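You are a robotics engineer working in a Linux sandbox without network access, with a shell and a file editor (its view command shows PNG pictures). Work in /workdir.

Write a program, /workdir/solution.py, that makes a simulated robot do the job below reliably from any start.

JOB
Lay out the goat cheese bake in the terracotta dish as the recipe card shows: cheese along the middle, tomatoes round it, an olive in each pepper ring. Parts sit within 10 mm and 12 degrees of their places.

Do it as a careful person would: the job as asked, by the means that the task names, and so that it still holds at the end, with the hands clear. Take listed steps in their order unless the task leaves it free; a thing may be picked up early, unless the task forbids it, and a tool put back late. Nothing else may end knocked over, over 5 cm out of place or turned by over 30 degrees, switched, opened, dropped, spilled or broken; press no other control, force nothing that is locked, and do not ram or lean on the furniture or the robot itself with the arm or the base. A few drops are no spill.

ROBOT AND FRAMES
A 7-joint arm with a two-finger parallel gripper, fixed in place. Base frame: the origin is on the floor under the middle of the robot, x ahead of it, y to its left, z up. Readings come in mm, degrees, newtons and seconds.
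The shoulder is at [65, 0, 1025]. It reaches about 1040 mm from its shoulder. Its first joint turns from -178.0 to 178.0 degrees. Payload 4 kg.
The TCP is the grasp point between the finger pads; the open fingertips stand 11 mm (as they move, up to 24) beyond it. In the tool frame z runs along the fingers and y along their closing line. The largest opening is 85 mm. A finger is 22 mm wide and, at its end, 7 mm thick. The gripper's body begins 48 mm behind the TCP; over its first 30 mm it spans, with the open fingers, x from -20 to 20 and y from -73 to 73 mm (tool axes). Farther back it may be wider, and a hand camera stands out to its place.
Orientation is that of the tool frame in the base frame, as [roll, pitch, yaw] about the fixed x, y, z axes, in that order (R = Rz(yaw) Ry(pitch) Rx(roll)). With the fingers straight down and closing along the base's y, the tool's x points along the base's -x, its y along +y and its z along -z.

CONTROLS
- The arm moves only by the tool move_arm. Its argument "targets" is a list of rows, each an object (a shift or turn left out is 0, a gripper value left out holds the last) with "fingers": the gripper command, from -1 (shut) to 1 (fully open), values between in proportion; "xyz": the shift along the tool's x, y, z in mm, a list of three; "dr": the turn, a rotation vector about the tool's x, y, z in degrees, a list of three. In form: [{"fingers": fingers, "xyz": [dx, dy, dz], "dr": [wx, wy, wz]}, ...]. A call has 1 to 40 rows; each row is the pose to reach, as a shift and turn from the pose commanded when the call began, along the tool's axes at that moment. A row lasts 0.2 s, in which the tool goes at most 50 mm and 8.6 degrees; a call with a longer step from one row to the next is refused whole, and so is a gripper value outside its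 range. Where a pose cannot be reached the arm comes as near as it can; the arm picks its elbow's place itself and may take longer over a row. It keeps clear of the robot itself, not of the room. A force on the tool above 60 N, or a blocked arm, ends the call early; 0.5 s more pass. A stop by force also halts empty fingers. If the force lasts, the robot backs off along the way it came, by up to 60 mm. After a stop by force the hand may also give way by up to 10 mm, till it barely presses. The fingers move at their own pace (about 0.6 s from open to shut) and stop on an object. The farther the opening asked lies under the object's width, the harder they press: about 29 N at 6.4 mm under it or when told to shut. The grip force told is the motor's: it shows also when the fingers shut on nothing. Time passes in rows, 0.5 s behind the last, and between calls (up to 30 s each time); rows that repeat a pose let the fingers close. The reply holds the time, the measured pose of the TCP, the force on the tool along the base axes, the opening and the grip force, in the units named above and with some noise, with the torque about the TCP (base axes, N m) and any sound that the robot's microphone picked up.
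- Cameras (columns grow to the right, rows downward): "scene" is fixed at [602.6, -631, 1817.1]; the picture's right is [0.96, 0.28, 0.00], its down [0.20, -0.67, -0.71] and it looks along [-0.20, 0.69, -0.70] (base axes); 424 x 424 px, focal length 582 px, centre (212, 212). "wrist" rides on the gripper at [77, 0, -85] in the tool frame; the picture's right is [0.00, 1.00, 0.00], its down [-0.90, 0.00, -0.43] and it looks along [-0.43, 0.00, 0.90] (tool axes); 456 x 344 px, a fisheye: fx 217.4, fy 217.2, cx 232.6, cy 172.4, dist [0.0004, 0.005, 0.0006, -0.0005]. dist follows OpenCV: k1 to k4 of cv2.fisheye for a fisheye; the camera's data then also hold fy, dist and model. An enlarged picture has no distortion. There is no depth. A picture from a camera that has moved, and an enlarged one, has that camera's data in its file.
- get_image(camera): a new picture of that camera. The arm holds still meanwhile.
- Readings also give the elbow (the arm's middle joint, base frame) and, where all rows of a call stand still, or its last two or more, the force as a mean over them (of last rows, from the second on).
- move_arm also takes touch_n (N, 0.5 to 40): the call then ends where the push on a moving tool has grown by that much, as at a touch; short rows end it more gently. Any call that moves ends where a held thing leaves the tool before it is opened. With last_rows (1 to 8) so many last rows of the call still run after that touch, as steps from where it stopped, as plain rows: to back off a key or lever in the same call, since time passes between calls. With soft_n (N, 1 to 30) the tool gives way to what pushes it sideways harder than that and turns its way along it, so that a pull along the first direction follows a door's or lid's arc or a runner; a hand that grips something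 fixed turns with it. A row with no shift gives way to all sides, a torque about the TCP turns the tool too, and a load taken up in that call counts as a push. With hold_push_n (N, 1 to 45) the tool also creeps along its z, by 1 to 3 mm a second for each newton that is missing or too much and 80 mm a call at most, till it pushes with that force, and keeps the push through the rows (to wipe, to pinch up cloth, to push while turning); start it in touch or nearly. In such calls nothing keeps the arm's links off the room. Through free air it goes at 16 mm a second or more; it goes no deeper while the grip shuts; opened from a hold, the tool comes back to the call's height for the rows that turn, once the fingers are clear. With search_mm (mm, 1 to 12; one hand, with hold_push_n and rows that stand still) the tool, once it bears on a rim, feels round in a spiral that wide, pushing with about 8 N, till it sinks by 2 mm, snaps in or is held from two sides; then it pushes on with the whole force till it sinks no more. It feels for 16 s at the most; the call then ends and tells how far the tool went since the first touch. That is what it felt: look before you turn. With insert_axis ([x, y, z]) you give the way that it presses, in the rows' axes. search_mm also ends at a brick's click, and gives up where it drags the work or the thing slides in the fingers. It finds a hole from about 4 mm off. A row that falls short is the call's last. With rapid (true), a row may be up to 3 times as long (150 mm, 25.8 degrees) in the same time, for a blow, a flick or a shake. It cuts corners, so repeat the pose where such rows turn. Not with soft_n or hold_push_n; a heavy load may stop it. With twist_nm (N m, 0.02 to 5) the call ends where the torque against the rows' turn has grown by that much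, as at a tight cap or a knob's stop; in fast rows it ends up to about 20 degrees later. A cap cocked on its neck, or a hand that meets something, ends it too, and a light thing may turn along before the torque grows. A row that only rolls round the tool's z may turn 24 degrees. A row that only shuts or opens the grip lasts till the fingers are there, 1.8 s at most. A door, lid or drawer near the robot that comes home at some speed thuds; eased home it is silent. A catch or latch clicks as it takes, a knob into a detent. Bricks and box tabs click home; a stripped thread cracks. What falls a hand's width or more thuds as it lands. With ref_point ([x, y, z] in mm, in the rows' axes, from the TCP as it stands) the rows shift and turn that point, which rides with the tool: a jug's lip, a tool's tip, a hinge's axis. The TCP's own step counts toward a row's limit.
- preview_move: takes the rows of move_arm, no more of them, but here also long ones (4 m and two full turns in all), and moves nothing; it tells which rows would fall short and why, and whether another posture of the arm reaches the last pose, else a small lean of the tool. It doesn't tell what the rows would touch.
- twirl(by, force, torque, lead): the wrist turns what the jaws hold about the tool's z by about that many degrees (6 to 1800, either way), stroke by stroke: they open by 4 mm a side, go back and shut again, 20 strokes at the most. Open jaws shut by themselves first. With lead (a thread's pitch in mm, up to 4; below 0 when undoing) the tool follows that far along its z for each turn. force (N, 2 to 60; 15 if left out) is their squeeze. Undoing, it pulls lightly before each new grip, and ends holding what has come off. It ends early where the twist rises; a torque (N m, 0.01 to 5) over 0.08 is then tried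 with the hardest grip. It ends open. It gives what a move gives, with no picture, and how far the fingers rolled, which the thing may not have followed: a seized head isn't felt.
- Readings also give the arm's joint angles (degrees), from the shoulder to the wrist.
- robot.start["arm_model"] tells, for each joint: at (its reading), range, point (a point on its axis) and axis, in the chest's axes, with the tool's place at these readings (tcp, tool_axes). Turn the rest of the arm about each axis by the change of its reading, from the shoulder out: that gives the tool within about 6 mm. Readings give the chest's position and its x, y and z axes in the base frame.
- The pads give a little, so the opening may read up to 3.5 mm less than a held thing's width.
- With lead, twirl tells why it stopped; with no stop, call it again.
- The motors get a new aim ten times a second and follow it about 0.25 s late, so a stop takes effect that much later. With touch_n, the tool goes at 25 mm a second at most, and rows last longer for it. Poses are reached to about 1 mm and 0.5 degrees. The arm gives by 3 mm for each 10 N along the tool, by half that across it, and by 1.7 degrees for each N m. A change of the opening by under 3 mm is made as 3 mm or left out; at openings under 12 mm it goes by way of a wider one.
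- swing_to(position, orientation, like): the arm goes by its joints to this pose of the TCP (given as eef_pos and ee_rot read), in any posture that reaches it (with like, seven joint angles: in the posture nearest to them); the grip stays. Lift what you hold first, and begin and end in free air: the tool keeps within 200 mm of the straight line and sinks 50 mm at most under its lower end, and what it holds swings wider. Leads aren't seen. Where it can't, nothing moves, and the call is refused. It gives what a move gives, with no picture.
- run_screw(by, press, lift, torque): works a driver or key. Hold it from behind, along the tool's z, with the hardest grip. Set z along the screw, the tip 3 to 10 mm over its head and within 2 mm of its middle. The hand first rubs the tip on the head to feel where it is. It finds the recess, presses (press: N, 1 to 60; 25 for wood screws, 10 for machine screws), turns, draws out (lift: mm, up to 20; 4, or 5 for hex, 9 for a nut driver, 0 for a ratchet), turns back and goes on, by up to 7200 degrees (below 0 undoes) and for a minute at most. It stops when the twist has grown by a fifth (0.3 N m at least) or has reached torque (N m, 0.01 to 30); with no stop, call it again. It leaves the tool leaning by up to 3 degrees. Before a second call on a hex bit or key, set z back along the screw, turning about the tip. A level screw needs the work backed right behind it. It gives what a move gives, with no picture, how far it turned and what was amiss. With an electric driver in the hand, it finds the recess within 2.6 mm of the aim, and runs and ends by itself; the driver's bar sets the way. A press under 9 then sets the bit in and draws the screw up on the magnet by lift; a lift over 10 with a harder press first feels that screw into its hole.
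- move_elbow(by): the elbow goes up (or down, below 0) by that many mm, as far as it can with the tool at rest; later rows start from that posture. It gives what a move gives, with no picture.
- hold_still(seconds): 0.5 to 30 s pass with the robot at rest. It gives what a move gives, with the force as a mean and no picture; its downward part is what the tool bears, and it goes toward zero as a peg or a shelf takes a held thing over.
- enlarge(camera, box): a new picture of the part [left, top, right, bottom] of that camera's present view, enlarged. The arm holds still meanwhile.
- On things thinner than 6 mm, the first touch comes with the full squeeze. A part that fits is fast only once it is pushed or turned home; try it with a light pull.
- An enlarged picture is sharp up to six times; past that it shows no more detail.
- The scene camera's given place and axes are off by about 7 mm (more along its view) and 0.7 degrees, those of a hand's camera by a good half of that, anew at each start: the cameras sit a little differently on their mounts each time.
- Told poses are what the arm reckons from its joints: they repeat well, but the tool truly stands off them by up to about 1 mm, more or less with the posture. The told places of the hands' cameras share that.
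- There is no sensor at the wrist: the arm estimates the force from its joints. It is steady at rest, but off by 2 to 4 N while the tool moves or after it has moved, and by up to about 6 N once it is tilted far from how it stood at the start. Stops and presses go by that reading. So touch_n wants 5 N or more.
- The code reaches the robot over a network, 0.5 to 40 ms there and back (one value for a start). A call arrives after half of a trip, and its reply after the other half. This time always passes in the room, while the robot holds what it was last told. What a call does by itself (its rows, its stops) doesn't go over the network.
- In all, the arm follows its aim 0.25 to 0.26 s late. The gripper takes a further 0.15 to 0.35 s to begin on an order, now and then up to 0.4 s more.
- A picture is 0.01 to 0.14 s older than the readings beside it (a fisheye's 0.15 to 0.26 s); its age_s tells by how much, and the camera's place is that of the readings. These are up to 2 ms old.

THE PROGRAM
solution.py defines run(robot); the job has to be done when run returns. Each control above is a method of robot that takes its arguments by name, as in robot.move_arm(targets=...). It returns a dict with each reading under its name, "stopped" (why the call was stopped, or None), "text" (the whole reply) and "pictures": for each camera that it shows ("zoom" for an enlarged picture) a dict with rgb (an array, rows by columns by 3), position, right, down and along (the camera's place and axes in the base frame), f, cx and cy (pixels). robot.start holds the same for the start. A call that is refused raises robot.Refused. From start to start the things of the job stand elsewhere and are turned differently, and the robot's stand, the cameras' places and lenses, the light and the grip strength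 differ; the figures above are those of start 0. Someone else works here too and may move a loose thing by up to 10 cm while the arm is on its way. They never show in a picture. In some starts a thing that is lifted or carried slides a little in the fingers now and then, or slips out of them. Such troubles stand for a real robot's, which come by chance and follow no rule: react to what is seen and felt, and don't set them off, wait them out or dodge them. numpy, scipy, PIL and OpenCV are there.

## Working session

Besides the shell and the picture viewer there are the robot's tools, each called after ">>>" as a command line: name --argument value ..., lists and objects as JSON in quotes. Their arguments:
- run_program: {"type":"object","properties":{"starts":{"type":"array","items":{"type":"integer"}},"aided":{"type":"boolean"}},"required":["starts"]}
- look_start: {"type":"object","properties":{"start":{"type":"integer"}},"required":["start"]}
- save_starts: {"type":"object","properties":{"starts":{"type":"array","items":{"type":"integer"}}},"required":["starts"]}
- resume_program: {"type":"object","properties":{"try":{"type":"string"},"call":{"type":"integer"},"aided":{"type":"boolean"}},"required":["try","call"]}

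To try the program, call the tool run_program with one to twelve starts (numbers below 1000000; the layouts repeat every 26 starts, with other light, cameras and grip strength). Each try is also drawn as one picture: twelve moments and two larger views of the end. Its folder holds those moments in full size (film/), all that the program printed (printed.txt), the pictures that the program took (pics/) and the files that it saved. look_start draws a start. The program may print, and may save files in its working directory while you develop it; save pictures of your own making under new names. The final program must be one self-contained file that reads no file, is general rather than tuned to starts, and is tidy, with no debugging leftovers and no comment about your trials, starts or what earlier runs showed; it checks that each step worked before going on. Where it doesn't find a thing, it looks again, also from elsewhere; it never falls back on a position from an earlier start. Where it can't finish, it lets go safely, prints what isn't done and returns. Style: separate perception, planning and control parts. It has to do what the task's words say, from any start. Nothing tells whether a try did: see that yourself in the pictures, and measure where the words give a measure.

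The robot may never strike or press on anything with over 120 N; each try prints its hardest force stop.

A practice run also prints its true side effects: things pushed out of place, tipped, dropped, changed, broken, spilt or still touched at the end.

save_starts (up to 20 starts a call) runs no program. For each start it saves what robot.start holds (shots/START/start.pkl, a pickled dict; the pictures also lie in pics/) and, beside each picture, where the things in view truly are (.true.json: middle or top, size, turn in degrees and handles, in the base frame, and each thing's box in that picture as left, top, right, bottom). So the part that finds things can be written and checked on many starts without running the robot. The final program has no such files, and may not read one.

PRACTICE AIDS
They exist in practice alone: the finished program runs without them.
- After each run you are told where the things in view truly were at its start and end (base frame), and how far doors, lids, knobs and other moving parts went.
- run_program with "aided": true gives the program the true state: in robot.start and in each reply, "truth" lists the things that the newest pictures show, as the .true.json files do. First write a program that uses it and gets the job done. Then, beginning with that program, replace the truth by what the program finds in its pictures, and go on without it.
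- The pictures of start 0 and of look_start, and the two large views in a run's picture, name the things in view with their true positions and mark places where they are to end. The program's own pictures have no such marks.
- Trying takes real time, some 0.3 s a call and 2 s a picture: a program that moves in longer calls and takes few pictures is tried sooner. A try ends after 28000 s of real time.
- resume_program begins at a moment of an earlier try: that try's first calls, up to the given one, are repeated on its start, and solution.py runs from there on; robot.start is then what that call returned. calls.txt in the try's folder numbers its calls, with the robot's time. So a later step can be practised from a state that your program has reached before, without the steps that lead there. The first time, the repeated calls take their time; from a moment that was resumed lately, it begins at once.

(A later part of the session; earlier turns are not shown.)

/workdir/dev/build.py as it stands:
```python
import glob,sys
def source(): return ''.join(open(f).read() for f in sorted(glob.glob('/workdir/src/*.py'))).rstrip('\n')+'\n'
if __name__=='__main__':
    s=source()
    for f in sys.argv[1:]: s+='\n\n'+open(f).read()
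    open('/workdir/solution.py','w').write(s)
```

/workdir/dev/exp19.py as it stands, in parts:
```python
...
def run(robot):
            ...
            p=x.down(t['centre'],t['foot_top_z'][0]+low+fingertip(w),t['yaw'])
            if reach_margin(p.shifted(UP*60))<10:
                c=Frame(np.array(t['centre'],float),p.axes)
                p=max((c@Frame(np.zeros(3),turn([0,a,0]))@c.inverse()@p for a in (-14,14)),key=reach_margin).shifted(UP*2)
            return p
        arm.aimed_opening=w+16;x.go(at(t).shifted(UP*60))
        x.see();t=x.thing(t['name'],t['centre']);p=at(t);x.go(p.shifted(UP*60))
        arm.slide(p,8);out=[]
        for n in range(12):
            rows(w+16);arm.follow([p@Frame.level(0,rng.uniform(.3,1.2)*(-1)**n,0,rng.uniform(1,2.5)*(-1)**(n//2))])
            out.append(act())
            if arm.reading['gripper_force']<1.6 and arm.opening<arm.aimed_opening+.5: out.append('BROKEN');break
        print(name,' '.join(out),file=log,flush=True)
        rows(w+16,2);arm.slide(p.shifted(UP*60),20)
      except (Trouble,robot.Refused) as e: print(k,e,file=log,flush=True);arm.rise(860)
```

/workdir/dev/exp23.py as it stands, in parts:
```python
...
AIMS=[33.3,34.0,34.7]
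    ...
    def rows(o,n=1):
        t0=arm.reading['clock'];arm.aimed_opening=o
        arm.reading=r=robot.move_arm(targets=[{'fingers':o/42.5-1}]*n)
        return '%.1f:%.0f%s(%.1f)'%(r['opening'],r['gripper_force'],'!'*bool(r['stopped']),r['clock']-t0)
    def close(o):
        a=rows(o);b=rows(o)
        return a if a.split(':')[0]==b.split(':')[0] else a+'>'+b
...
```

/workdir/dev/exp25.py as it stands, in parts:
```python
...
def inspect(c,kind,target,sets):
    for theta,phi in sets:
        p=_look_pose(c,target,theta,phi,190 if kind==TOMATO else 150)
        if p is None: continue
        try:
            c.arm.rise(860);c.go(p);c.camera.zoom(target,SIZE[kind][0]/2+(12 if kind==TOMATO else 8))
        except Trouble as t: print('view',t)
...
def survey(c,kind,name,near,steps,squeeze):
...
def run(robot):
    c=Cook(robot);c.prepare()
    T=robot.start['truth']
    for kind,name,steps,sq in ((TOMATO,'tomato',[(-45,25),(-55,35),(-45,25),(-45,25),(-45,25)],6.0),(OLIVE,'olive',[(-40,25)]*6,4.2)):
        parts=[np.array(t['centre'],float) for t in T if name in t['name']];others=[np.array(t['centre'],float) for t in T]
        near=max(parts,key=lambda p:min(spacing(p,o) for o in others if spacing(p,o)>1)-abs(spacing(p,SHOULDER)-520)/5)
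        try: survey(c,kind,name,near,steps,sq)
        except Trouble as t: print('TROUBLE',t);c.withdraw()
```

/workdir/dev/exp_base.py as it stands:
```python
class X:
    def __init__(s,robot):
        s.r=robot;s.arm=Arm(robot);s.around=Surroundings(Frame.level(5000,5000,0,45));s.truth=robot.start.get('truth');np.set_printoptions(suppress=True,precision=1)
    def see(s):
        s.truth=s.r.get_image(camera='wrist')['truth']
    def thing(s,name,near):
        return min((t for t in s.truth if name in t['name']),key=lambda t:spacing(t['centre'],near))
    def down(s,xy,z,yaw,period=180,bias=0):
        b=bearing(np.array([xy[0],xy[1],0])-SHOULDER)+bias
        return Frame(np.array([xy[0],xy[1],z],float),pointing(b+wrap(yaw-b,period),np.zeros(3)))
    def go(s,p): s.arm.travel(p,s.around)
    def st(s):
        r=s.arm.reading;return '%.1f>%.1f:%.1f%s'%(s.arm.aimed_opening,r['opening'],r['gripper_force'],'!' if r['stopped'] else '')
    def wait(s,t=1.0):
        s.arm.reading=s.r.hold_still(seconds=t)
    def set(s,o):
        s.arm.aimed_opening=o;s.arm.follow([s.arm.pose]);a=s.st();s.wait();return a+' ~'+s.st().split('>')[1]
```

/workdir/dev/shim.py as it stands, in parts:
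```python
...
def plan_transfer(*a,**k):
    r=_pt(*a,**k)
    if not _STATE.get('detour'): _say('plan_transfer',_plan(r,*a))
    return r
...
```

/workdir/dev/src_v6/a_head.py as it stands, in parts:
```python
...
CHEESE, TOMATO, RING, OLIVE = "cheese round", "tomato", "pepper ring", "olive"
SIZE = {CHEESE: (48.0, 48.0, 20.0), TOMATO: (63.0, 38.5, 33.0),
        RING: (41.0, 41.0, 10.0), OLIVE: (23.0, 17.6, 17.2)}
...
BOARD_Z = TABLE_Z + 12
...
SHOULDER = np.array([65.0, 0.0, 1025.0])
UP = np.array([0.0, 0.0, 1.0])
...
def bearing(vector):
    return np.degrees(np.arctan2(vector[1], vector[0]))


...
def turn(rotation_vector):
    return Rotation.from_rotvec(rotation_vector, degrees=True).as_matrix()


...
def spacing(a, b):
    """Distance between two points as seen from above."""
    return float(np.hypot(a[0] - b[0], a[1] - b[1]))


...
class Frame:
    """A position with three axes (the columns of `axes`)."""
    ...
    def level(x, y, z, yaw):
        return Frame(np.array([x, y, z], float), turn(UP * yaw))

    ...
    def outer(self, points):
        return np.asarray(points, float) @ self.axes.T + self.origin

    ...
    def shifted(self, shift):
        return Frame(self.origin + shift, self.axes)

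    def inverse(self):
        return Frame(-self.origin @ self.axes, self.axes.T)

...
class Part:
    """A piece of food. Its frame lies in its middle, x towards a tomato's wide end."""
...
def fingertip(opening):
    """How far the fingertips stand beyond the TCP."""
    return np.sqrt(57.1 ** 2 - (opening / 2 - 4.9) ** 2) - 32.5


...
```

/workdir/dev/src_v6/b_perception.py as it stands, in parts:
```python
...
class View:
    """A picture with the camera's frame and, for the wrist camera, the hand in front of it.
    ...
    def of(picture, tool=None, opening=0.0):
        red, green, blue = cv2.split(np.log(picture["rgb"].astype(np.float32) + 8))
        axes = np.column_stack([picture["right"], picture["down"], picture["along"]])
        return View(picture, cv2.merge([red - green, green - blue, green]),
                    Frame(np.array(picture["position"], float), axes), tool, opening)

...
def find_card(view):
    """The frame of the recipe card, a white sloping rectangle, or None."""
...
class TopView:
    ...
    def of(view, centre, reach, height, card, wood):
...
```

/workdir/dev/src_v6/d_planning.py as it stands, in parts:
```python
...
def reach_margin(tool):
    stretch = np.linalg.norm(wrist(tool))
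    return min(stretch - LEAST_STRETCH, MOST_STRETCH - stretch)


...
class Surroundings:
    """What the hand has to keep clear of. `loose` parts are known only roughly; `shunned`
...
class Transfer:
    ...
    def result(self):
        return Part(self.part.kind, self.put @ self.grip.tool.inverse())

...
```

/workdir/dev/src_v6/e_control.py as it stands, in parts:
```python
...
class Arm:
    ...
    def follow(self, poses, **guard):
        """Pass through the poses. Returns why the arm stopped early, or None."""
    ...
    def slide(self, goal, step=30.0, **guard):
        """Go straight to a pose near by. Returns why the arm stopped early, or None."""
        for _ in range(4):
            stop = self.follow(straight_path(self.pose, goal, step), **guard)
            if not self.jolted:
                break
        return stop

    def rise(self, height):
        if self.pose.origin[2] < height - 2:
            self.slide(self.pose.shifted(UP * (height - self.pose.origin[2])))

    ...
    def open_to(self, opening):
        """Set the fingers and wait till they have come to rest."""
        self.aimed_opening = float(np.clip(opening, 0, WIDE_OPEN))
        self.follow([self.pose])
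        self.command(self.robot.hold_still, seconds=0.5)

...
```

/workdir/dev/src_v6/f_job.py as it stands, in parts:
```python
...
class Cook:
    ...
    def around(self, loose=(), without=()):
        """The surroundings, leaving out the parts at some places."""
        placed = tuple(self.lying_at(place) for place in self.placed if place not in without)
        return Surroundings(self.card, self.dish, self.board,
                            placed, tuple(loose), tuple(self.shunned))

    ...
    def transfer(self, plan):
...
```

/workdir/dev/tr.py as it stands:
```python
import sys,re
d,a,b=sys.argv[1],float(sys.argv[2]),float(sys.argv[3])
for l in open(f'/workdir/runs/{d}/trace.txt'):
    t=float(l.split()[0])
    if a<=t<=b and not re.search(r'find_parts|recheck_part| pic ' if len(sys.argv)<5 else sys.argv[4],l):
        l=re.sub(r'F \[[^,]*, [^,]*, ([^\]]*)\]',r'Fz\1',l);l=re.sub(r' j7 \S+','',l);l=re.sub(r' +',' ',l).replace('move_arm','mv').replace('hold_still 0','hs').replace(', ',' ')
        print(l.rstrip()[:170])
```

View /workdir/start0/pics/000_scene.png

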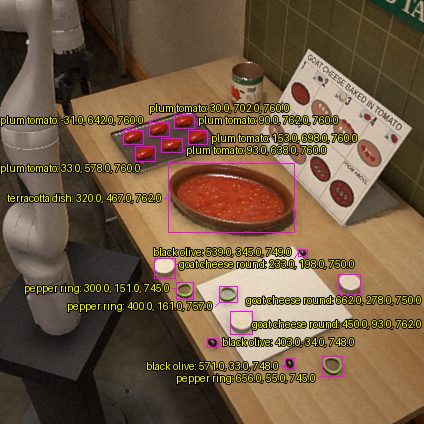

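```bash
cd /workdir; python3 - <<'E'
s=open('dev/exp25.py').read()
s=s.replace("""        try: survey(c,kind,name,near,steps,sq)
""","""        try:
            spots=[c.board.outer([x,y,0]) for x in (-85,-40,0,40,85) for y in (-70,0,70)]
            spot=max(spots,key=lambda p:min(130,min(spacing(p,o) for o in others))-abs(spacing(p,SHOULDER)-480)/10)
            part,nb=c.inspect(Part(kind,Frame.level(*near,0)),0);ar=c.around(nb)
            b=bearing(spot-SHOULDER);goals=[(Frame.level(*spot[:2],BOARD_Z+SIZE[kind][2]/2,b+a),0) for a in (90,-90)]
            plan=plan_transfer(part,goals,ar);c.transfer(plan);near=plan.result.centre
            survey(c,kind,name,near,steps,sq)
            if kind==TOMATO:
                part,nb=c.inspect(Part(kind,Frame.level(*near,0)),3);c.transfer(plan_transfer(part,[(plan.part.frame,0)],c.around(nb)))
""")
open('dev/exp25.py','w').write(s)
E
python3 dev/build.py dev/exp25.py dev/shim.py
```

```text
(no output)
```

>>> run_program --starts '[0,17]' --aided true

```text
start 0: the program ran to its end; ended at 178 s after 101 calls; force stops 0; side effects: none; picture: runs/052_start0/film.png
truly, at the start (base frame, mm): terracotta dish middle [320.0, 467.0, 762.0], turned -2.0 degrees; plum tomato middle [-31.0, 642.0, 760.0], turned 48.0 degrees; plum tomato middle [33.0, 578.0, 760.0], turned 54.0 degrees; plum tomato middle [30.0, 702.0, 760.0], turned 51.0 degrees; plum tomato middle [93.0, 638.0, 760.0], turned 38.0 degrees; plum tomato middle [90.0, 762.0, 760.0], turned 40.0 degrees; plum tomato middle [153.0, 698.0, 760.0], turned 54.0 degrees; goat cheese round middle [662.0, 278.0, 750.0], turned 77.0 degrees; pepper ring middle [656.0, 55.0, 745.0], turned 20.0 degrees; black olive middle [571.0, 33.0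, 748.0], turned -62.0 degrees; goat cheese round middle [233.0, 198.0, 750.0], turned 47.0 degrees; pepper ring middle [300.0, 151.0, 745.0], turned -64.0 degrees; black olive middle [403.0, 34.0, 748.0], turned 169.0 degrees; goat cheese round middle [450.0, 93.0, 762.0], turned -122.0 degrees; pepper ring middle [400.0, 161.0, 757.0], turned -20.0 degrees; black olive middle [539.0, 345.0, 749.0], turned -11.0 degrees
truly, at the end (base frame, mm): terracotta dish middle [320.0, 467.0, 762.0], turned -2.0 degrees; plum tomato middle [-31.0, 642.0, 760.0], turned 48.0 degrees; plum tomato middle [531.0, 207.0, 768.0], turned 115.0 degrees; plum tomato middle [30.0, 702.0, 760.0], turned 51.0 degrees; plum tomato middle [90.0, 762.0, 760.0], turned 40.0 degrees; goat cheese round middle [662.0, 278.0, 750.0], turned 77.0 degrees; pepper ring middle [656.0, 55.0, 745.0], turned 20.0 degrees; black olive middle [571.0, 33.0, 748.0], turned -62.0 degrees; goat cheese round middle [233.0, 198.0, 750.0], turned 47.0 degrees; pepper ring middle [300.0, 151.0, 745.0], turned -64.0 degrees; black olive middle [403.0, 34.0, 748.0], turned 169.0 degrees; goat cheese round middle [450.0, 93.0, 762.0], turned -122.0 degrees; pepper ring middle [400.0, 161.0, 757.0], turned -20.0 degrees; black olive middle [539.0, 345.0, 749.0], turned -9.0 degrees; prep board middle [502.0, 177.0, 746.0], turned -45.0 degrees; recipe card middle [540.0, 681.0, 873.0], turned -45.0 degrees
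tomato at [531. 207. 768.] yaw 115.0 tilt 0 pic 15
 low 0.8 11.0 reach -16 89 raised 7.6 4.6
TROUBLE the arm did not get there
TROUBLE the olive slipped out

start 17: the program ran to its end; ended at 484 s after 264 calls; force stops 0; side effects: bake tomato broken; picture: runs/052_start17/film.png
truly, at the start (base frame, mm): terracotta dish middle [309.0, 413.0, 762.0], turned -46.0 degrees; plum tomato middle [-16.0, 611.0, 760.0], turned 49.0 degrees; plum tomato middle [49.0, 548.0, 760.0], turned 55.0 degrees; plum tomato middle [44.0, 672.0, 760.0], turned 52.0 degrees; plum tomato middle [108.0, 609.0, 760.0], turned 39.0 degrees; plum tomato middle [103.0, 733.0, 760.0], turned 41.0 degrees; plum tomato middle [167.0, 670.0, 760.0], turned 55.0 degrees; goat cheese round middle [518.0, -55.0, 756.0], turned -35.0 degrees; pepper ring middle [317.0, 178.0, 745.0], turned 112.0 degrees; black olive middle [570.0, -21.0, 748.0], turned -36.0 degrees; goat cheese round middle [569.0, 149.0, 762.0], turned 139.0 degrees; pepper ring middle [416.0, 22.0, 745.0], turned 14.0 degrees; black olive middle [539.0, 75.0, 760.0], turned 161.0 degrees; goat cheese round middle [226.0, 253.0, 750.0], turned 7.0 degrees; pepper ring middle [672.0, 1.0, 745.0], turned -123.0 degrees; black olive middle [583.0, 335.0, 748.0], turned -1.0 degrees
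truly, at the end (base frame, mm): terracotta dish middle [309.0, 413.0, 762.0], turned -46.0 degrees; plum tomato middle [-16.0, 611.0, 760.0], turned 49.0 degrees; plum tomato middle [50.0, 547.0, 760.0], turned 55.0 degrees; plum tomato middle [44.0, 672.0, 760.0], turned 52.0 degrees; plum tomato middle [108.0, 609.0, 760.0], turned 39.0 degrees; plum tomato middle [103.0, 733.0, 760.0], turned 41.0 degrees; plum tomato middle [167.0, 670.0, 760.0], turned 55.0 degrees; goat cheese round middle [518.0, -56.0, 756.0], turned -35.0 degrees; pepper ring middle [317.0, 178.0, 745.0], turned 112.0 degrees; black olive middle [570.0, -21.0, 748.0], turned -36.0 degrees; goat cheese round middle [569.0, 149.0, 762.0], turned 139.0 degrees; pepper ring middle [416.0, 22.0, 745.0], turned 14.0 degrees; black olive middle [539.0, 75.0, 760.0], turned 161.0 degrees; goat cheese round middle [226.0, 253.0, 750.0], turned 7.0 degrees; pepper ring middle [672.0, 1.0, 745.0], turned -123.0 degrees; black olive middle [450.0, 159.0, 760.0], turned 97.0 degrees
TROUBLE the fingers did not get hold of the tomato
olive at [460. 162. 760.] yaw 112.0 tilt 0 pic 19
 low 0.8 3.6 reach 81 9 raised 0.0 0.5
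 short 0.7
 grip 18.8>21.2:13.2
 turned -40 25 tilt 64 op 21.2:13.5
 short 0.4
olive at [457. 159. 760.] yaw 114.0 tilt 82 pic 27
 low 0.8 3.6 reach 85 5 raised 0.0 0.5
 short 0.4
 grip 18.8>21.2:11.1
 turned -40 25 tilt 147 op 21.2:11.6
 short 0.3
olive at [456. 161. 760.] yaw 126.0 tilt 141 pic 36
 low 0.8 3.6 reach 89 10 raised 0.0 0.5
 short 0.5
 grip 18.8>20.3:9.7
 turned -40 25 tilt 151 op 20.3:9.8
 short 0.5
olive at [456. 160. 759.] yaw 106.0 tilt 150 pic 42
 low 0.8 3.6 reach 86 5 raised 0.0 0.5
 short 0.8
 grip 18.8>21.2:11.6
 turned -40 25 tilt 87 op 21.2:11.5
 short 2.1
olive at [453. 161. 761.] yaw 101.0 tilt 70 pic 48
 low 0.8 3.6 reach 91 6 raised 0.0 0.5
 short 0.2
 grip 18.8>21.2:11.7
 turned -40 25 tilt 5 op 21.2:12.1
 short 0.2
olive at [453. 161. 760.] yaw 95.0 tilt 0 pic 54
 low 0.8 3.6 reach 95 11 raised 0.0 0.5
 short 1.0
 grip 18.8>21.2:12.4
 turned -40 25 tilt 64 op 21.2:12.9
 short 0.6
olive at [450.0, 159.0, 760.0] yaw 97.0 tilt 82
```

```bash
cd /workdir; python3 dev/tr.py 052_start17 60 125 | cut -c1-150 | tail -22; echo; python3 dev/tr.py 052_start0 125 178 | cut -c1-150 | tail -28; cat dev/tomgrip.py
```

```text
 81.2 measure_part olive [583.3 334.1 748.6] yaw -1 tilt 0 sc 0.85 | err [ 0.3 -0.9 0.6] dyaw 0 truetilt 0
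 81.2 plan_transfer w 17.6 open 33.6 cost 0.0/0.8 pick tilt 0 tw -34 put tilt 0 tw 90 room 6.5 22.3 nb 0
 83.6 #43 mv 8 [583.3 334.6 827.6] Fz0.9 op 33.6/33.6 g 0.0
 84.8 #44 mv 3 [582.7 333.5 825.3] Fz0.9 op 33.6/33.6 g 0.1
 88.2 #46 mv 14 T [583.5 334.1 770.0] Fz1.8 op 33.6/33.6 g 0.0
 89.9 #47 mv 3 [583.7 334.2 770.1] Fz1.4 op 16.8/13.4 g 16.5 HELD [-0.6 -0.8 21.1] yaw -0 tilt 1
 90.9 #48 hs [583.8 334.2 770.1] Fz1.4 op 16.8/13.4 g 16.7 HELD [-0.7 -0.8 21.1] yaw -0 tilt 1
 92.2 #49 mv 4 [583.6 334.2 778.1] Fz-0.3 op 16.8/13.4 g 16.6 HELD [-0.5 -0.9 21.1] yaw -0 tilt 1
 93.8 #50 mv 5 [583.7 334.1 833.1] Fz-0.3 op 16.8/13.4 g 17.2 HELD [-0.7 -0.9 21.1] yaw -0 tilt 1
 98.7 #51 mv 22 [459.6 161.9 832.8] Fz0.3 op 16.8/13.4 g 16.9 HELD [-1. 0. 21.8] yaw -1 tilt 1
 102.2 #52 mv 15 T [459.4 162.7 782.2] Fz0.4 op 16.8/13.4 g 16.5 HELD [-0.9 0.3 21.2] yaw -0 tilt 1
 103.8 #53 mv 3 [459.5 162.7 782.3] Fz0.5 op 21.5/21.3 g 0.1
 104.8 #54 hs [459.5 162.7 782.3] Fz0.5 op 21.5/21.3 g 0.0
 106.3 #55 mv 5 [459.4 162.9 822.5] Fz1.4 op 21.5/21.3 g 0.1
 107.6 #56 mv 4 [459.1 162.6 853.1] Fz-0.6 op 21.5/21.3 g 0.0
 111.8 #57 mv 18 [388.2 132.1 915.1] Fz-0.3 op 84.7/85.0 g 0.0
 113.3 #59 mv 5 [387.0 141.7 825.0] Fz0.0 op 84.7/85.0 g 0.0
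 114.7 #61 mv 4 [386.6 141.5 860.0] Fz0.2 op 84.7/85.0 g 0.0
 116.3 #62 mv 5 [462.4 141.4 807.2] Fz1.3 op 84.7/85.0 g 0.1
 117.7 #64 mv 4 [462.1 141.3 860.8] Fz-0.3 op 84.7/85.0 g 0.0
 122.2 #65 mv 20 [442.5 154.0 807.2] Fz2.0 op 84.7/85.0 g 0.1
 123.6 #67 mv 4 [442.4 153.6 859.7] Fz-0.3 op 84.7/85.0 g 0.0

 132.7 #70 mv 20 [482.6 175.9 836.4] Fz2.0 op 85.2/85.0 g 0.0
 136.0 #71 mv 14 [484.8 165.9 829.2] Fz3.0 op 85.2/85.0 g 0.1
 139.6 #72 move_elbow 0 [484.8 165.9 829.3] Fz1.2 op 85.2/85.0 g 0.2
 141.0 #74 mv 4 [484.5 166.1 860.3] Fz0.9 op 85.2/85.0 g 0.0
 143.9 #75 mv 12 [533.7 149.8 831.0] Fz2.1 op 85.2/85.0 g 0.1
 145.1 #77 mv 3 [533.6 150.0 860.3] Fz2.1 op 85.2/85.0 g 0.1
 148.4 #78 mv 14 [566.2 159.6 830.0] Fz2.7 op 85.2/85.0 g 0.1
 149.5 #80 mv 3 [566.5 159.2 854.1] Fz2.1 op 85.2/85.0 g 0.1
 153.6 #81 mv 18 [461.3 176.1 922.7] Fz2.6 op 85.2/85.0 g 0.1
 155.5 #82 mv 10 [546.7 214.6 885.8] Fz2.6 op 77.2/77.0 g 0.1
 156.2 #83 mv 4 [546.7 214.3 885.0] Fz3.5 op 77.2/77.0 g 0.1
 156.9 #84 mv 4 [546.8 214.3 885.0] Fz3.4 op 77.2/77.0 g 0.1
 157.6 #85 mv 4 [547.0 214.5 884.0] Fz3.0 op 77.2/77.0 g 0.1
 158.3 #86 mv 4 [547.0 214.5 884.0] Fz3.0 op 77.2/77.0 g 0.1
 159.0 #87 mv 3 [546.9 214.2 890.3] Fz2.5 op 77.2/77.0 g 0.0
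 161.5 #88 mv 10 [478.0 299.7 839.2] Fz0.8 op 85.2/85.0 g 0.1
 163.1 #91 mv 5 [520.5 240.2 838.8] Fz1.6 op 85.2/85.0 g 0.0
 163.1 measure_part olive [540.2 345.3 748.6] yaw 172 tilt 0 sc 0.75 | err [ 1.2 0.3 -0.4] dyaw 3 truetilt 19
 163.1 plan_transfer w 17.6 open 33.6 cost 10.4/65.7 pick tilt 19 tw -44 put tilt 19 tw 78 room -2.8 -2.0 nb 1
 167.0 #93 mv 14 [558.9 356.6 828.2] Fz2.7 op 33.6/33.6 g 0.1
 168.1 #94 mv 3 [559.3 355.7 824.6] Fz3.0 op 33.6/33.6 g 0.1
 171.2 #96 mv 13 T [542.3 349.6 773.4] Fz2.6 op 33.6/33.6 g 0.0
 173.7 #97 mv 3 [542.1 349.7 774.3] Fz4.7 op 14.8/13.4 g 3.8 stopped in row 3: the held thing left the tool; the commande HELD [ 4.6 -0.3 25.3] yaw 3 
 174.7 #98 hs [542.2 349.7 774.3] Fz5.0 op 14.8/13.4 g 3.9 HELD [ 4.5 -0.3 25.4] yaw 3 tilt 27
 175.6 #99 mv 4 [542.1 349.9 782.4] Fz3.1 op 12.8/13.4 g 0.2 stopped in row 3: the held thing left the tool; the commande
 177.5 #100 mv 7 [542.3 349.2 903.3] Fz2.3 op 12.8/13.4 g 0.2
 177.5 END worst 322.1 79.5 : c273/0 c283/0 c305/0 t194/24 t304/72 t240/56 t267/56 t249/80 t292/63 p322/0 p317/0 p305/0 o307/7r24 o253/7r24 o202/7r24
 177.5 cpu 16.056872705
import re,glob,sys,numpy as np
rows=[]
for f in sorted(glob.glob('/workdir/runs/*/trace.txt')):
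    run=f.split('/')[-2];L=open(f).read().split('\n');prev=None;out=[]
    for i,l in enumerate(L):
        m=re.match(r'\s*([\d.]+)\s+#(\d+) (move_arm|hold_still) (\d+) (T?).*op ([\d.]+)/([\d.]+) g ([-\d.]+)(.*)',l)
        if not m: continue
        t,n,k,r,T,op,aim,g,rest=m.groups();t,op,aim,g=map(float,(t,op,aim,g))
        if prev and prev[2]>41 and 28<aim<35.5 and k=='move_arm' and prev[4]=='T':
            out.append('%.1f/%.1f:%.1f(%.1fs)%s'%(op,aim,g,t-prev[0],'!!' if 'left the' in rest or g<3 else ''))
        prev=(t,op,aim,g,T)
    if out and (len(sys.argv)<2 or re.search(sys.argv[1],run+' '.join(out))): print(run,*out)
```

```bash
cd /workdir; python3 dev/tr.py 052_start17 0 80 | cut -c1-170 | tail -16; python3 dev/tomgrip.py 'start(17|52|14|5)\b' | cut -c1-330; cat dev/exp24.py; cat runs/051_start52/printed.txt | cut -c1-400
```

```text
 33.5 #17 mv 19 [63.0 583.7 1085.8] Fz0.3 op 85.3/85.0 g 0.1
 36.4 #19 mv 12 [299.9 389.9 1084.9] Fz0.7 op 85.3/85.0 g 0.1
 38.8 #21 mv 9 [460.3 269.5 1085.5] Fz0.2 op 85.3/85.0 g 0.0
 41.2 #23 mv 9 [629.4 151.5 1086.1] Fz1.1 op 85.3/85.0 g 0.0
 58.9 #25 mv 20 [112.3 437.6 934.3] Fz0.9 op 85.3/85.0 g 0.0
 60.4 #26 mv 5 [50.7 471.5 915.8] Fz0.4 op 85.3/85.0 g 0.0
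 62.2 #29 mv 6 [153.2 474.3 915.4] Fz0.0 op 85.3/85.0 g 0.1
 62.2 measure_part tomato [ 50. 547.8 760.5] yaw 55 tilt 0 sc 0.81 | err [ 1. -0.2 0.5] dyaw -0 truetilt 0
 62.2 plan_transfer w 38.5 open 54.5 cost 0.0/0.8 pick tilt 0 tw -37 put tilt 0 tw 90 room 14.8 37.1 nb 2
 65.1 #31 mv 9 [49.7 547.5 830.4] Fz1.3 op 53.9/54.5 g 0.0
 66.3 #32 mv 3 [49.9 548.7 831.4] Fz-0.2 op 53.9/54.5 g 0.2
 69.6 #34 mv 14 T [50.3 547.6 775.1] Fz1.2 op 53.9/54.5 g 0.1
 72.0 #35 mv 3 [50.1 547.7 775.1] Fz1.5 op 34.8/31.9 g 1.5 stopped in row 3: the held thing left the tool; the commande HELD [-0.6 0.3 15.1] yaw 0 tilt 2
 73.1 #36 hs [50.1 547.7 775.2] Fz1.5 op 31.9/31.9 g 0.1
 75.0 #37 mv 7 [49.7 547.6 903.3] Fz-0.2 op 31.9/31.9 g 0.0
 79.5 #38 mv 20 [519.4 293.1 837.4] Fz0.7 op 85.3/85.0 g 0.0
import time
def run(robot):
    x=X(robot);arm=x.arm;arm.rise(1075);rng=np.random.default_rng()
    card=find_card(View.of(robot.start['pictures']['scene']));x.around=Surroundings(card)
    T=robot.start['truth'];log=open('trace.txt','w')
    items=[t for t in T if 'ring' in t['name'] and t['tilt']<3]
    def rows(o,moves,**kw):
        t0=arm.reading['clock'];arm.aimed_opening=o
        arm.reading=r=robot.move_arm(targets=[{'fingers':o/42.5-1,'xyz':[m,0,0]} for m in moves],**kw)
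        return '%.2fs %.1f:%.1f%s'%(r['clock']-t0,r['opening'],r['gripper_force'],'!'*bool(r['stopped']))
    def hs():
        t0=arm.reading['clock'];arm.reading=r=robot.hold_still(seconds=.5)
        return '%.2fs %.1f:%.1f%s'%(r['clock']-t0,r['opening'],r['gripper_force'],'!'*bool(r['stopped']))
    for k,t in enumerate(items[:2]):
      try:
        w=41;low=2
        def at(t):
            return x.down(t['centre'],t['foot_top_z'][0]+low+fingertip(w),0,15)
        arm.aimed_opening=w+16;x.go(at(t).shifted(UP*60))
        x.see();t=x.thing(t['name'],t['centre']);p=at(t);x.go(p.shifted(UP*60))
        arm.slide(p,8);aim=(36.4,34.5)[k]
        for n in range(18):
            o=(85,57)[n%2];N=1+(n//2)%3
            rows(o,[0]);arm.follow([p@Frame.level(-1.5,0,0,0)])
            print(aim,o,N,rows(aim,[3,0,3,0,3][:N]),'|',hs(),'|',hs(),'|',hs(),file=log,flush=True)
        rows(w+16,[0]);arm.slide(p.shifted(UP*60),20)
      except (Trouble,robot.Refused) as e: print(k,e,file=log,flush=True);arm.rise(860)
    arm.rise(900)
```

```bash
cd /workdir; cat dev/exp23.py; for r in 048_start17 048_start52 049_start52 050_start17 050_start52; do echo == $r; head -c 1500 runs/$r/trace.txt; done; echo; head -40 runs/051_start52/trace.txt | cut -c1-100
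```

```text
import time
AIMS=[33.3,34.0,34.7]
def run(robot):
    x=X(robot);arm=x.arm;arm.rise(1075);rng=np.random.default_rng()
    card=find_card(View.of(robot.start['pictures']['scene']));x.around=Surroundings(card)
    T=robot.start['truth'];log=open('trace.txt','w')
    items=[t for t in T if 'tomato' in t['name']]
    def rows(o,n=1):
        t0=arm.reading['clock'];arm.aimed_opening=o
        arm.reading=r=robot.move_arm(targets=[{'fingers':o/42.5-1}]*n)
        return '%.1f:%.0f%s(%.1f)'%(r['opening'],r['gripper_force'],'!'*bool(r['stopped']),r['clock']-t0)
    def close(o):
        a=rows(o);b=rows(o)
        return a if a.split(':')[0]==b.split(':')[0] else a+'>'+b
    for k,t in enumerate(items):
      try:
        w=38.5;low=9;AIM=AIMS[k%3]
        def at(t):
            p=x.down(t['centre'],t['foot_top_z'][0]+low+fingertip(w),t['yaw'])
            if reach_margin(p.shifted(UP*60))<10:
                c=Frame(np.array(t['centre'],float),p.axes)
                p=max((c@Frame(np.zeros(3),turn([0,a,0]))@c.inverse()@p for a in (-14,14)),key=reach_margin).shifted(UP*2)
            return p
        arm.aimed_opening=w+16;x.go(at(t).shifted(UP*60))
        x.see();t=x.thing(t['name'],t['centre']);p=at(t)@Frame.level(*rng.uniform(-1,1,2),0,rng.uniform(-1,1));x.go(p.shifted(UP*60))
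        arm.slide(p,8);out=['aim %.1f:'%AIM]
        for n in range(14):
            if n: rows(w+16);arm.follow([p@Frame.level(0,rng.uniform(.3,1.5)*(-1)**n,0,rng.uniform(1,2.5)*(-1)**n)])
            time.sleep(rng.uniform(0,.1));out.append(close(AIM))
            if arm.reading['gripper_force']<3 and arm.opening<arm.aimed_opening+1: out.append('BROKEN');break
        print(' '.join(out),file=log,flush=True)
        rows(w+16,2);arm.slide(p.shifted(UP*60),20)
      except (Trouble,robot.Refused) as e: print(k,e,file=log,flush=True);arm.rise(860)
    arm.rise(900)
== 048_start17
aim 31.9: 34.8:11(1.9) 34.8:11(2.0) 34.8:11(1.7) 34.5:10(1.9) 34.5:11(1.7) 34.5:12(1.9) 34.5:11(1.9) 34.5:10(1.9) 34.5:11(1.8) 34.5:13(2.2)
aim 30.4: 32.8:11(2.1) 32.8:10(1.9) 32.5:11(1.6) 32.8:8(2.3)>32.5:10(1.3) 32.8:10(2.0) 32.8:11(2.1) 32.8:10(2.1) 33.1:8(2.1)>32.8:12(0.7) 32.8:10(1.9) 32.8:10(2.0)
aim 29.0: 31.9:16(2.0) 31.9:10(1.9)>31.6:12(0.7) 31.9:14(2.2) 31.6:15(1.7) 31.6:11(1.9) 31.6:14(1.7) 31.9:15(2.2) 31.6:12(1.9) 31.9:13(2.1) 31.6:14(2.0)
aim 31.9: 34.5:12(1.9) 33.9:7(2.0) 33.9:11(1.4) 34.5:10(1.8) 33.9:10(1.4) 33.6:13(1.6)>33.9:9(0.7) 34.5:8(1.9)>33.9:10(0.7) 33.6:11(1.1) 33.9:11(1.3) 33.9:10(1.8)
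aim 30.4: 33.6:16(1.8) 33.9:14(2.0) 33.6:14(2.0) 33.6:18(1.4) 33.6:14(2.1) 33.1:12(2.1) 33.1:14(1.4)>32.8:14(0.7) 33.1:12(1.9) 32.8:17(1.2) 33.1:11(1.9)
aim 29.0: 32.5:24(1.1) 31.9:16(2.0) 32.5:18(2.1) 31.9:16(2.2) 32.5:14(1.9) 31.9:18(1.3) 31.9:16(1.8) 31.6:20(1.3)>31.9:14(0.7) 31.9:17(1.4) 31.9:14(1.9)
== 048_start52
aim 31.9: 34.3:9(1.9) 31.6:1!(2.4)>32.0:1!(0.5) BROKEN
aim 30.4: 33.2:10(2.1) 32.8:13(2.0) 32.8:8(2.0) 32.8:10(2.0) 32.8:10(1.9) 32.8:10(1.9) 32.8:9(1.6) 32.8:11(1.8) 32.8:14(2.1) 32.8:14(2.0)
aim 29.0: 32.0:24(1.2)>32.5:17(1.2) 32.0:14(1.8) 31.6:15(1.5) 32.5:16(1.7) 31.6:12(2.0) 32.0:14(1.8) 31.6:12(2.0) 32.5:16(1.8) 32.0:15(2.0) 32.0:15(1.9)
aim 31.9: 34.3:9(1.9) 34.0:11(1.4) 34.3:10(2.0) 33.7:10(1.4) 34.0:8(2.1) 34.0:10(1.9) 32.5:1!(2.4) BROKEN
aim 30.4: 33.7:16(1.9) 33.7:13(1.9) 32.8:10(2.1) 33.2:14(1.5) 32.8:12(1.8) 33.2:11(2.0) 32.8:11(1.7) 33.2:8(2.1)>32.8:12(0.7) 32.5:10(1.9) 33.2:10(1.8)
aim 29.0: 31.6:20(1.3)>32.0:15(0.8) 32.5:16(1.7) 31.6:11(2.5) 32.0:15(1.9) 32.0:14(1.8) 32.5:14(2.0) 32.0:14(1.8) 32.0:15(1.7) 32.0:16(1.7) 32.0:14(1.7)>32.5:15(0.7)
== 049_start52
[-31.5, 641.8, 776.0]
{'by': -6, 'force': 8, 'lead': -1} -> 25.7:0.0 (12.5s) [-32.9, 643.4, 780.2] None |  [0.8, 0.4, -1.4] / mean force: [0.76, 0.51, -1.35] / moment: [0.19, 0.05, -0.12] / opening: 25.7 / gripper_force: 0.0 / joint angles: [90.4, 62.4, -19.4, 55.6, 18.9, 64.2, -54.4] / elbow: [62.9, 371.8, 1222.0] / chest position: [-0.1, 0.1, 1024.6] / chest axes: [[1.0, 0.0, 0.0], [0.0, 1.0, 0.0], [0.0, 0.0, 1.0]] / fingers rolled: -6.0 / strokes: 2
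25.7 0.1
[33.4, 577.9, 775.3]
{'by': -30, 'force': 8, 'lead': -4} -> 25.7:0.0 (5.5s) [33.3, 578.2, 777.0] None | .8, 0.3, -1.7] / mean force: [0.93, 0.41, -1.41] / moment: [-0.04, 0.03, -0.19] / opening: 25.7 / gripper_force: 0.0 / joint angles: [80.5, 55.0, -23.8, 75.8, 24.5, 54.0, -25.7] / elbow: [122.1, 336.8, 1267.9] / chest position: [-0.1, 0.1, 1024.6] / chest axes: [[1.0, 0.0, 0.0], [0.0, 1.0, 0.0], [0.0, 0.0, 1.0]] / fingers rolled: -30.0 / strokes: 1
25.7 0.1
[29.5, 702.4, 775.7]
{'by': 6, 'force': 8} -> 29.2:0.1 (4.9s) [29.4, 702.1, 777.2] None |  [1.3, 0.6, -0.4] / mean force: [1.47, 0.68, -0.08] / moment: [0.08, -0.02, -0.04] / opening: 29.2 / gripper_force: 0.1 / joint angles: [89.2, 71.8, -13.8, 32.5, 13.7, 76.7, -51.8] / elbow: [70.9, 399.0, 1158.0] / chest position: [-0.1, 0.1, 1024.6] / chest axes: [[1.0, 0.0, 0.0], [0.0, 1.0, 0.0], [0.0, 0.0, 1.0]] / fingers rolled: 6.0 / strokes: 1
29.2 0.0
== 050_start17
aim 33.3: 36.0:11(1.8) 35.7:11(2.1) 36.0:10(2.1) 35.7:12(2.2) 35.7:10(1.9) 36.0:8(2.0)>35.7:11(0.7) 35.7:10(1.8) 35.7:10(1.9) 35.1:12(1.2)>35.7:10(1.2) 35.7:10(1.9) 35.7:8(1.9) 33.9:38(1.2)>35.1:0!(1.0) 33.6:1(1.2) BROKEN
aim 34.0: 36.5:10(2.0) 36.5:7(1.9) 35.7:16(1.2)>44.1:0!(1.0) 34.5:1(1.3) BROKEN
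aim 34.7: 42.3:3!(2.2)>36.8:7(0.7) 33.9:30(1.4)>36.8:0!(0.9) 34.8:0(1.1) BROKEN
aim 33.3: 31.9:32(1.6)>33.6:0!(0.8) BROKEN
aim 34.0: 36.5:7(1.1) 36.0:12(2.7) 35.1:16(1.2)>42.0:2!(1.0) 34.5:1(1.2) BROKEN
aim 34.7: 36.0:8(1.2)>36.5:7(0.7) 36.8:6(1.3) 32.5:28(1.3)>37.1:0!(0.9) 34.8:1(1.1) BROKEN
== 050_start52
aim 33.3: 35.5:10(1.9) 35.5:11(1.3) 35.2:11(1.4) 35.5:10(1.9) 35.5:8(2.3) 35.2:10(1.3) 33.7:0!(2.1) BROKEN
aim 34.0: 36.4:8(1.3) 35.5:17(1.1)>34.0:2!(1.3) BROKEN
aim 34.7: 36.7:7(1.2) 34.3:0!(2.6)>34.9:0(0.8) BROKEN
aim 33.3: 35.5:10(2.0) 35.5:7(2.1) 35.5:10(1.9) 32.5:6(2.4)>34.3:4!(0.5) 34.9:5(1.2) 34.3:4(1.2) 34.3:4(1.1) 34.3:4(1.2) 34.3:4(1.2) 34.0:7(1.2) 33.7:0!(1.8) BROKEN
aim 34.0: 36.0:8(1.4) 35.5:18(1.2)>36.0:6!(1.2) 35.2:7(1.2) 35.5:7(1.5) 35.5:5(1.2) 35.5:6(1.2) 35.5:5(1.2) 36.0:5(1.7) 35.5:7(1.4) 35.5:6(1.2) 31.6:29(1.3)>34.3:0!(0.8) BROKEN
aim 34.7: 36.4:5(1.2) 36.4:8(1.2) 36.0:4(1.2) 36.7:6(1.1) 36.0:7(1.4) 33.7:36(1.3)>34.9:0!(0.8) BROKEN

36.4 85 1 1.30s 38.4:11.8 | 1.00s 38.4:11.6 | 1.00s 38.4:11.7 | 1.10s 38.4:11.8
36.4 57 1 1.30s 38.1:12.7 | 1.00s 38.4:9.3 | 1.00s 38.4:9.9 | 1.10s 38.4:10.0
36.4 85 2 1.50s 38.1:11.6 | 1.00s 38.4:9.6 | 1.00s 38.4:9.9 | 1.10s 38.4:9.2
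36.4 57 2 0.90s 38.1:8.9 | 1.00s 38.1:9.2 | 1.10s 38.1:8.6 | 1.00s 38.1:8.6
36.4 85 3 1.60s 38.4:7.1 | 1.00s 38.4:6.7 | 1.10s 38.4:7.3 | 1.00s 38.4:7.3
36.4 57 3 1.10s 38.1:8.8 | 1.00s 38.1:8.5 | 1.10s 38.1:8.7 | 1.00s 38.1:8.8
36.4 85 1 1.20s 38.1:9.3 | 1.10s 38.1:9.3 | 1.00s 38.1:8.7 | 1.00s 38.1:9.4
36.4 57 1 1.20s 37.2:15.9 | 1.10s 38.1:6.5 | 1.00s 38.1:6.3 | 1.00s 38.1:6.1
36.4 85 2 1.40s 38.1:6.2 | 1.10s 38.1:5.9 | 1.00s 38.1:5.8 | 1.00s 38.1:5.6
36.4 57 2 1.40s 37.2:14.6 | 1.10s 37.6:5.6 | 1.00s 37.6:5.6 | 1.00s 37.6:5.2
36.4 85 3 1.70s 37.6:5.6 | 1.00s 37.6:5.3 | 1.00s 37.6:5.5 | 1.10s 37.6:5.8
36.4 57 3 1.20s 36.4:33.4 | 1.00s 41.1:2.6 | 1.00s 37.6:5.1 | 1.10s 37.6:4.9
36.4 85 1 1.30s 36.7:14.5 | 1.00s 37.6:11.2 | 1.00s 37.2:1.4 | 1.10s 37.6:4.7
36.4 57 1 1.30s 37.6:4.2 | 1.00s 37.6:4.4 | 1.10s 37.6:3.9 | 1.00s 37.6:4.3
36.4 85 2 1.40s 36.0:33.9 | 1.00s 37.6:10.9 | 1.10s 38.8:0.1 | 1.00s 37.2:5.5
36.4 57 2 1.40s 37.6:5.1 | 1.00s 37.6:5.2 | 1.10s 37.6:5.4 | 1.00s 37.6:4.8
36.4 85 3 1.60s 36.0:37.3 | 1.10s 37.6:4.6 | 1.00s 37.6:4.6 | 1.00s 37.6:4.4
36.4 57 3 1.10s 37.6:3.8 | 1.10s 37.6:4.5 | 1.00s 37.6:4.0 | 1.00s 37.6:4.1
34.5 85 1 1.30s 38.1:26.0 | 1.00s 38.1:22.4 | 1.00s 38.1:22.5 | 1.10s 38.1:22.4
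34.5 57 1 1.30s 38.1:25.0 | 1.00s 38.1:23.1 | 1.10s 38.1:24.0 | 1.00s 38.1:23.5
34.5 85 2 1.60s 38.4:21.0 | 1.00s 38.4:19.5 | 1.10s 38.4:20.3 | 1.00s 38.4:19.4
34.5 57 2 0.90s 38.1:22.5 | 1.00s 38.1:22.7 | 1.10s 38.1:21.8 | 1.00s 38.1:22.0
34.5 85 3 1.10s 38.1:24.6 | 1.00s 38.1:22.0 | 1.10s 38.1:22.0 | 1.00s 38.1:22.4
34.5 57 3 1.90s 38.1:19.9 | 1.00s 38.1:19.9 | 1.00s 38.1:19.8 | 1.10s 38.1:19.7
34.5 85 1 1.30s 38.1:24.4 | 1.00s 38.1:18.9 | 1.00s 38.1:19.4 | 1.10s 38.1:19.2
34.5 57 1 1.20s 38.1:21.6 | 1.00s 38.1:21.7 | 1.10s 38.1:21.8 | 1.00s 38.1:21.7
34.5 85 2 1.40s 38.1:24.7 | 1.00s 38.1:18.8 | 1.10s 38.1:17.9 | 1.00s 38.1:18.8
34.5 57 2 1.40s 38.1:20.6 | 1.00s 38.1:20.3 | 1.10s 38.1:19.9 | 1.00s 38.1:19.6
34.5 85 3 1.60s 38.1:20.1 | 1.10s 38.1:19.6 | 1.00s 38.1:19.7 | 1.00s 38.1:19.7
34.5 57 3 1.80s 38.1:19.9 | 1.00s 38.1:19.8 | 1.00s 38.1:20.2 | 1.10s 38.1:19.2
34.5 85 1 1.30s 38.1:21.7 | 1.10s 38.1:20.1 | 1.00s 38.1:19.8 | 1.00s 38.1:20.1
34.5 57 1 1.30s 37.6:19.4 | 1.00s 37.6:19.7 | 1.00s 37.6:19.6 | 1.10s 37.6:19.8
34.5 85 2 1.50s 37.6:21.0 | 1.00s 37.6:20.7 | 1.00s 37.6:21.0 | 1.10s 37.6:21.0
34.5 57 2 1.00s 37.6:21.0 | 1.00s 37.6:17.9 | 1.00s 37.6:17.9 | 1.10s 37.6:17.9
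34.5 85 3 1.20s 37.2:22.6 | 1.00s 37.6:18.5 | 1.10s 37.6:17.9 | 1.00s 37.6:17.9
34.5 57 3 1.10s 37.6:18.0 | 1.00s 37.6:17.7 | 1.10s 37.6:17.9 | 1.00s 37.6:17.7
```

```bash
cd /workdir; ls runs/048_start17; tail -3 runs/048_start17/printed.txt | cut -c1-300; python3 - <<'E'
s=open('dev/exp23.py').read()
s=s.replace("AIMS=[33.3,34.0,34.7]","PRE=[40.0,38.5,37.3]")
s=s.replace("AIM=AIMS[k%3]","AIM=33.3;pre=PRE[k%3]")
s=s.replace("out=['aim %.1f:'%AIM]","out=['pre %.1f aim %.1f:'%(pre,AIM)]")
s=s.replace("time.sleep(rng.uniform(0,.1));out.append(close(AIM))","a=rows(pre);time.sleep(rng.uniform(0.3,.4));out.append(('['+a+']' if n==0 or arm.reading['gripper_force']>1 else '')+close(AIM))")
s=s.replace("range(14)","range(12)")
open('dev/exp26.py','w').write(s)
E
python3 dev/build.py dev/exp_base.py dev/exp26.py
```

```text
calls.txt
film
film.png
pics
printed.txt
solution.py
trace.txt
```

>>> run_program --starts '[52]' --aided true

```text
start 52: the program ran to its end; ended at 132 s after 97 calls; force stops 0; side effects: bake tomato broken; bake tomato broken; bake tomato broken; bake tomato broken; bake tomato broken; bake tomato broken; picture: runs/053_start52/film.png
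truly, at the start (base frame, mm): terracotta dish middle [320.0, 467.0, 762.0], turned -2.0 degrees; plum tomato middle [-31.0, 642.0, 760.0], turned 48.0 degrees; plum tomato middle [33.0, 578.0, 760.0], turned 54.0 degrees; plum tomato middle [29.0, 702.0, 760.0], turned 51.0 degrees; plum tomato middle [93.0, 638.0, 760.0], turned 38.0 degrees; plum tomato middle [90.0, 762.0, 760.0], turned 40.0 degrees; plum tomato middle [153.0, 698.0, 760.0], turned 54.0 degrees; goat cheese round middle [662.0, 279.0, 750.0], turned 77.0 degrees; pepper ring middle [656.0, 55.0, 745.0], turned 20.0 degrees; black olive middle [571.0, 33.0, 748.0], turned -62.0 degrees; goat cheese round middle [233.0, 198.0, 750.0], turned 47.0 degrees; pepper ring middle [300.0, 151.0, 745.0], turned -64.0 degrees; black olive middle [403.0, 34.0, 748.0], turned 169.0 degrees; goat cheese round middle [450.0, 93.0, 762.0], turned -122.0 degrees; pepper ring middle [400.0, 161.0, 757.0], turned -20.0 degrees; black olive middle [539.0, 345.0, 749.0], turned -11.0 degrees
truly, at the end (base frame, mm): terracotta dish middle [320.0, 467.0, 762.0], turned -2.0 degrees; plum tomato middle [-30.0, 640.0, 760.0], turned 46.0 degrees; plum tomato middle [33.0, 578.0, 760.0], turned 54.0 degrees; plum tomato middle [30.0, 702.0, 760.0], turned 54.0 degrees; plum tomato middle [93.0, 637.0, 760.0], turned 38.0 degrees; plum tomato middle [91.0, 761.0, 760.0], turned 42.0 degrees; plum tomato middle [155.0, 697.0, 760.0], turned 56.0 degrees; goat cheese round middle [662.0, 279.0, 750.0], turned 77.0 degrees; pepper ring middle [656.0, 55.0, 745.0], turned 20.0 degrees; black olive middle [571.0, 33.0, 748.0], turned -62.0 degrees; goat cheese round middle [233.0, 198.0, 750.0], turned 47.0 degrees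; pepper ring middle [300.0, 151.0, 745.0], turned -64.0 degrees; black olive middle [403.0, 34.0, 748.0], turned 169.0 degrees; goat cheese round middle [450.0, 93.0, 762.0], turned -122.0 degrees; pepper ring middle [400.0, 161.0, 757.0], turned -20.0 degrees; black olive middle [539.0, 345.0, 749.0], turned -11.0 degrees
```

```bash
cd /workdir; cat runs/053_start52/trace.txt
```

```text
pre 40.0 aim 33.3: [40.0:0(1.1)]33.7:0!(2.5) BROKEN
pre 38.5 aim 33.3: [38.4:1(1.1)]34.0:2!(2.4) BROKEN
pre 37.3 aim 33.3: [38.1:1(1.3)]35.5:10(2.2) 35.2:9(2.0) 33.2:0(2.2)>33.7:0!(0.5) BROKEN
pre 40.0 aim 33.3: [40.5:0(1.4)]31.3:31(1.5)>33.7:0!(0.8) BROKEN
pre 38.5 aim 33.3: [38.4:0(1.1)]34.3:6(1.8) 34.3:6(1.7) 29.9:28(1.6)>33.7:0!(0.8) BROKEN
pre 37.3 aim 33.3: [38.1:1(1.1)]36.0:11(1.5) [37.6:2(1.1)]35.5:12(2.0) 35.5:8(2.1) 35.2:9(2.0) 31.6:34(2.3)>32.0:2!(0.7) BROKEN
```

```bash
cd /workdir; cat > dev/exp27.py <<'E'
import time
def run(robot):
    x=X(robot);arm=x.arm;arm.rise(1075);rng=np.random.default_rng()
    card=find_card(View.of(robot.start['pictures']['scene']));x.around=Surroundings(card)
    T=robot.start['truth'];log=open('trace.txt','w')
    items=[t for t in T if 'tomato' in t['name']]
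    pv=robot.preview_move(targets=[{'xyz':[0,0,1]}]);print(list(pv),file=log,flush=True)
    def poll():
        return robot.preview_move(targets=[{'xyz':[0,0,.1]}]) if 'opening' in pv else robot.get_image(camera='scene')
    def series(o,n,move):
        t0=arm.reading['clock'];arm.aimed_opening=o
        r=robot.move_arm(targets=[{'fingers':o/42.5-1,'xyz':[move,0,0]}]);out=[];last=None
        for _ in range(n):
            cur=(r['opening'],round(r['gripper_force']))
            if cur!=last: out.append('%.2f|%.1f:%d'%(r['clock']-t0,*cur))
            last=cur;time.sleep(.04);r=poll()
        arm.reading=robot.hold_still(seconds=.5)
        print(o,*out,'=>',arm.opening,arm.reading['gripper_force'],file=log,flush=True)
    for k,t in enumerate(items[:4]):
        w=38.5;low=9;AIM=(31.9,33.3,30.4,34.0)[k]
        def at(t):
            p=x.down(t['centre'],t['foot_top_z'][0]+low+fingertip(w),t['yaw'])
            if reach_margin(p.shifted(UP*60))<10:
                c=Frame(np.array(t['centre'],float),p.axes)
                p=max((c@Frame(np.zeros(3),turn([0,a,0]))@c.inverse()@p for a in (-14,14)),key=reach_margin).shifted(UP*2)
            return p
        arm.aimed_opening=w+16;x.go(at(t).shifted(UP*60))
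        x.see();t=x.thing(t['name'],t['centre']);p=at(t);x.go(p.shifted(UP*60))
        arm.slide(p,8)
        for n in range(3):
            arm.open_to(80);arm.follow([p@Frame.level(-1.5,0,0,0)]);series(AIM,22,3)
            if not arm.holding: break
        arm.open_to(w+16);arm.slide(p.shifted(UP*60),20)
    arm.rise(900)
E
python3 dev/build.py dev/exp_base.py dev/exp27.py
```

```text
(no output)
```

>>> run_program --starts '[52]' --aided true

```text
start 52: the program crashed; ended at 18 s after 12 calls; force stops 0; side effects: bake tomato broken; bake tomato is still touched; picture: runs/054_start52/film.png
truly, at the start (base frame, mm): terracotta dish middle [320.0, 467.0, 762.0], turned -2.0 degrees; plum tomato middle [-31.0, 642.0, 760.0], turned 48.0 degrees; plum tomato middle [33.0, 578.0, 760.0], turned 54.0 degrees; plum tomato middle [29.0, 702.0, 760.0], turned 51.0 degrees; plum tomato middle [93.0, 638.0, 760.0], turned 38.0 degrees; plum tomato middle [90.0, 762.0, 760.0], turned 40.0 degrees; plum tomato middle [153.0, 698.0, 760.0], turned 54.0 degrees; goat cheese round middle [662.0, 279.0, 750.0], turned 77.0 degrees; pepper ring middle [656.0, 55.0, 745.0], turned 20.0 degrees; black olive middle [571.0, 33.0, 748.0], turned -62.0 degrees; goat cheese round middle [233.0, 198.0, 750.0], turned 47.0 degrees; pepper ring middle [300.0, 151.0, 745.0], turned -64.0 degrees; black olive middle [403.0, 34.0, 748.0], turned 169.0 degrees; goat cheese round middle [450.0, 93.0, 762.0], turned -122.0 degrees; pepper ring middle [400.0, 161.0, 757.0], turned -20.0 degrees; black olive middle [539.0, 345.0, 749.0], turned -11.0 degrees
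truly, at the end (base frame, mm): terracotta dish middle [320.0, 467.0, 762.0], turned -2.0 degrees; plum tomato middle [-31.0, 642.0, 760.0], turned 48.0 degrees; plum tomato middle [33.0, 578.0, 760.0], turned 54.0 degrees; plum tomato middle [29.0, 702.0, 760.0], turned 51.0 degrees; plum tomato middle [93.0, 638.0, 760.0], turned 38.0 degrees; plum tomato middle [90.0, 762.0, 760.0], turned 40.0 degrees; plum tomato middle [153.0, 698.0, 760.0], turned 54.0 degrees; goat cheese round middle [662.0, 279.0, 750.0], turned 77.0 degrees; pepper ring middle [656.0, 55.0, 745.0], turned 20.0 degrees; goat cheese round middle [233.0, 198.0, 750.0], turned 47.0 degrees; pepper ring middle [300.0, 151.0, 745.0], turned -64.0 degrees; black olive middle [403.0, 34.0, 748.0], turned 169.0 degrees; pepper ring middle [400.0, 161.0, 757.0], turned -20.0 degrees; draining tray middle [61.0, 669.0, 747.0], turned -45.0 degrees
Traceback (most recent call last):
  File "solution.py", line 1860, in run
    arm.open_to(80);arm.follow([p@Frame.level(-1.5,0,0,0)]);series(AIM,22,3)
                                                            ~~~~~~^^^^^^^^^^
  File "solution.py", line 1843, in series
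    cur=(r['opening'],round(r['gripper_force']))
         ~^^^^^^^^^^^
KeyError: 'opening'
```

```bash
cd /workdir; cat runs/054_start52/trace.txt
```

```text
['stopped', 'text', 'every row is in reach', 'truth', 'pictures']
```

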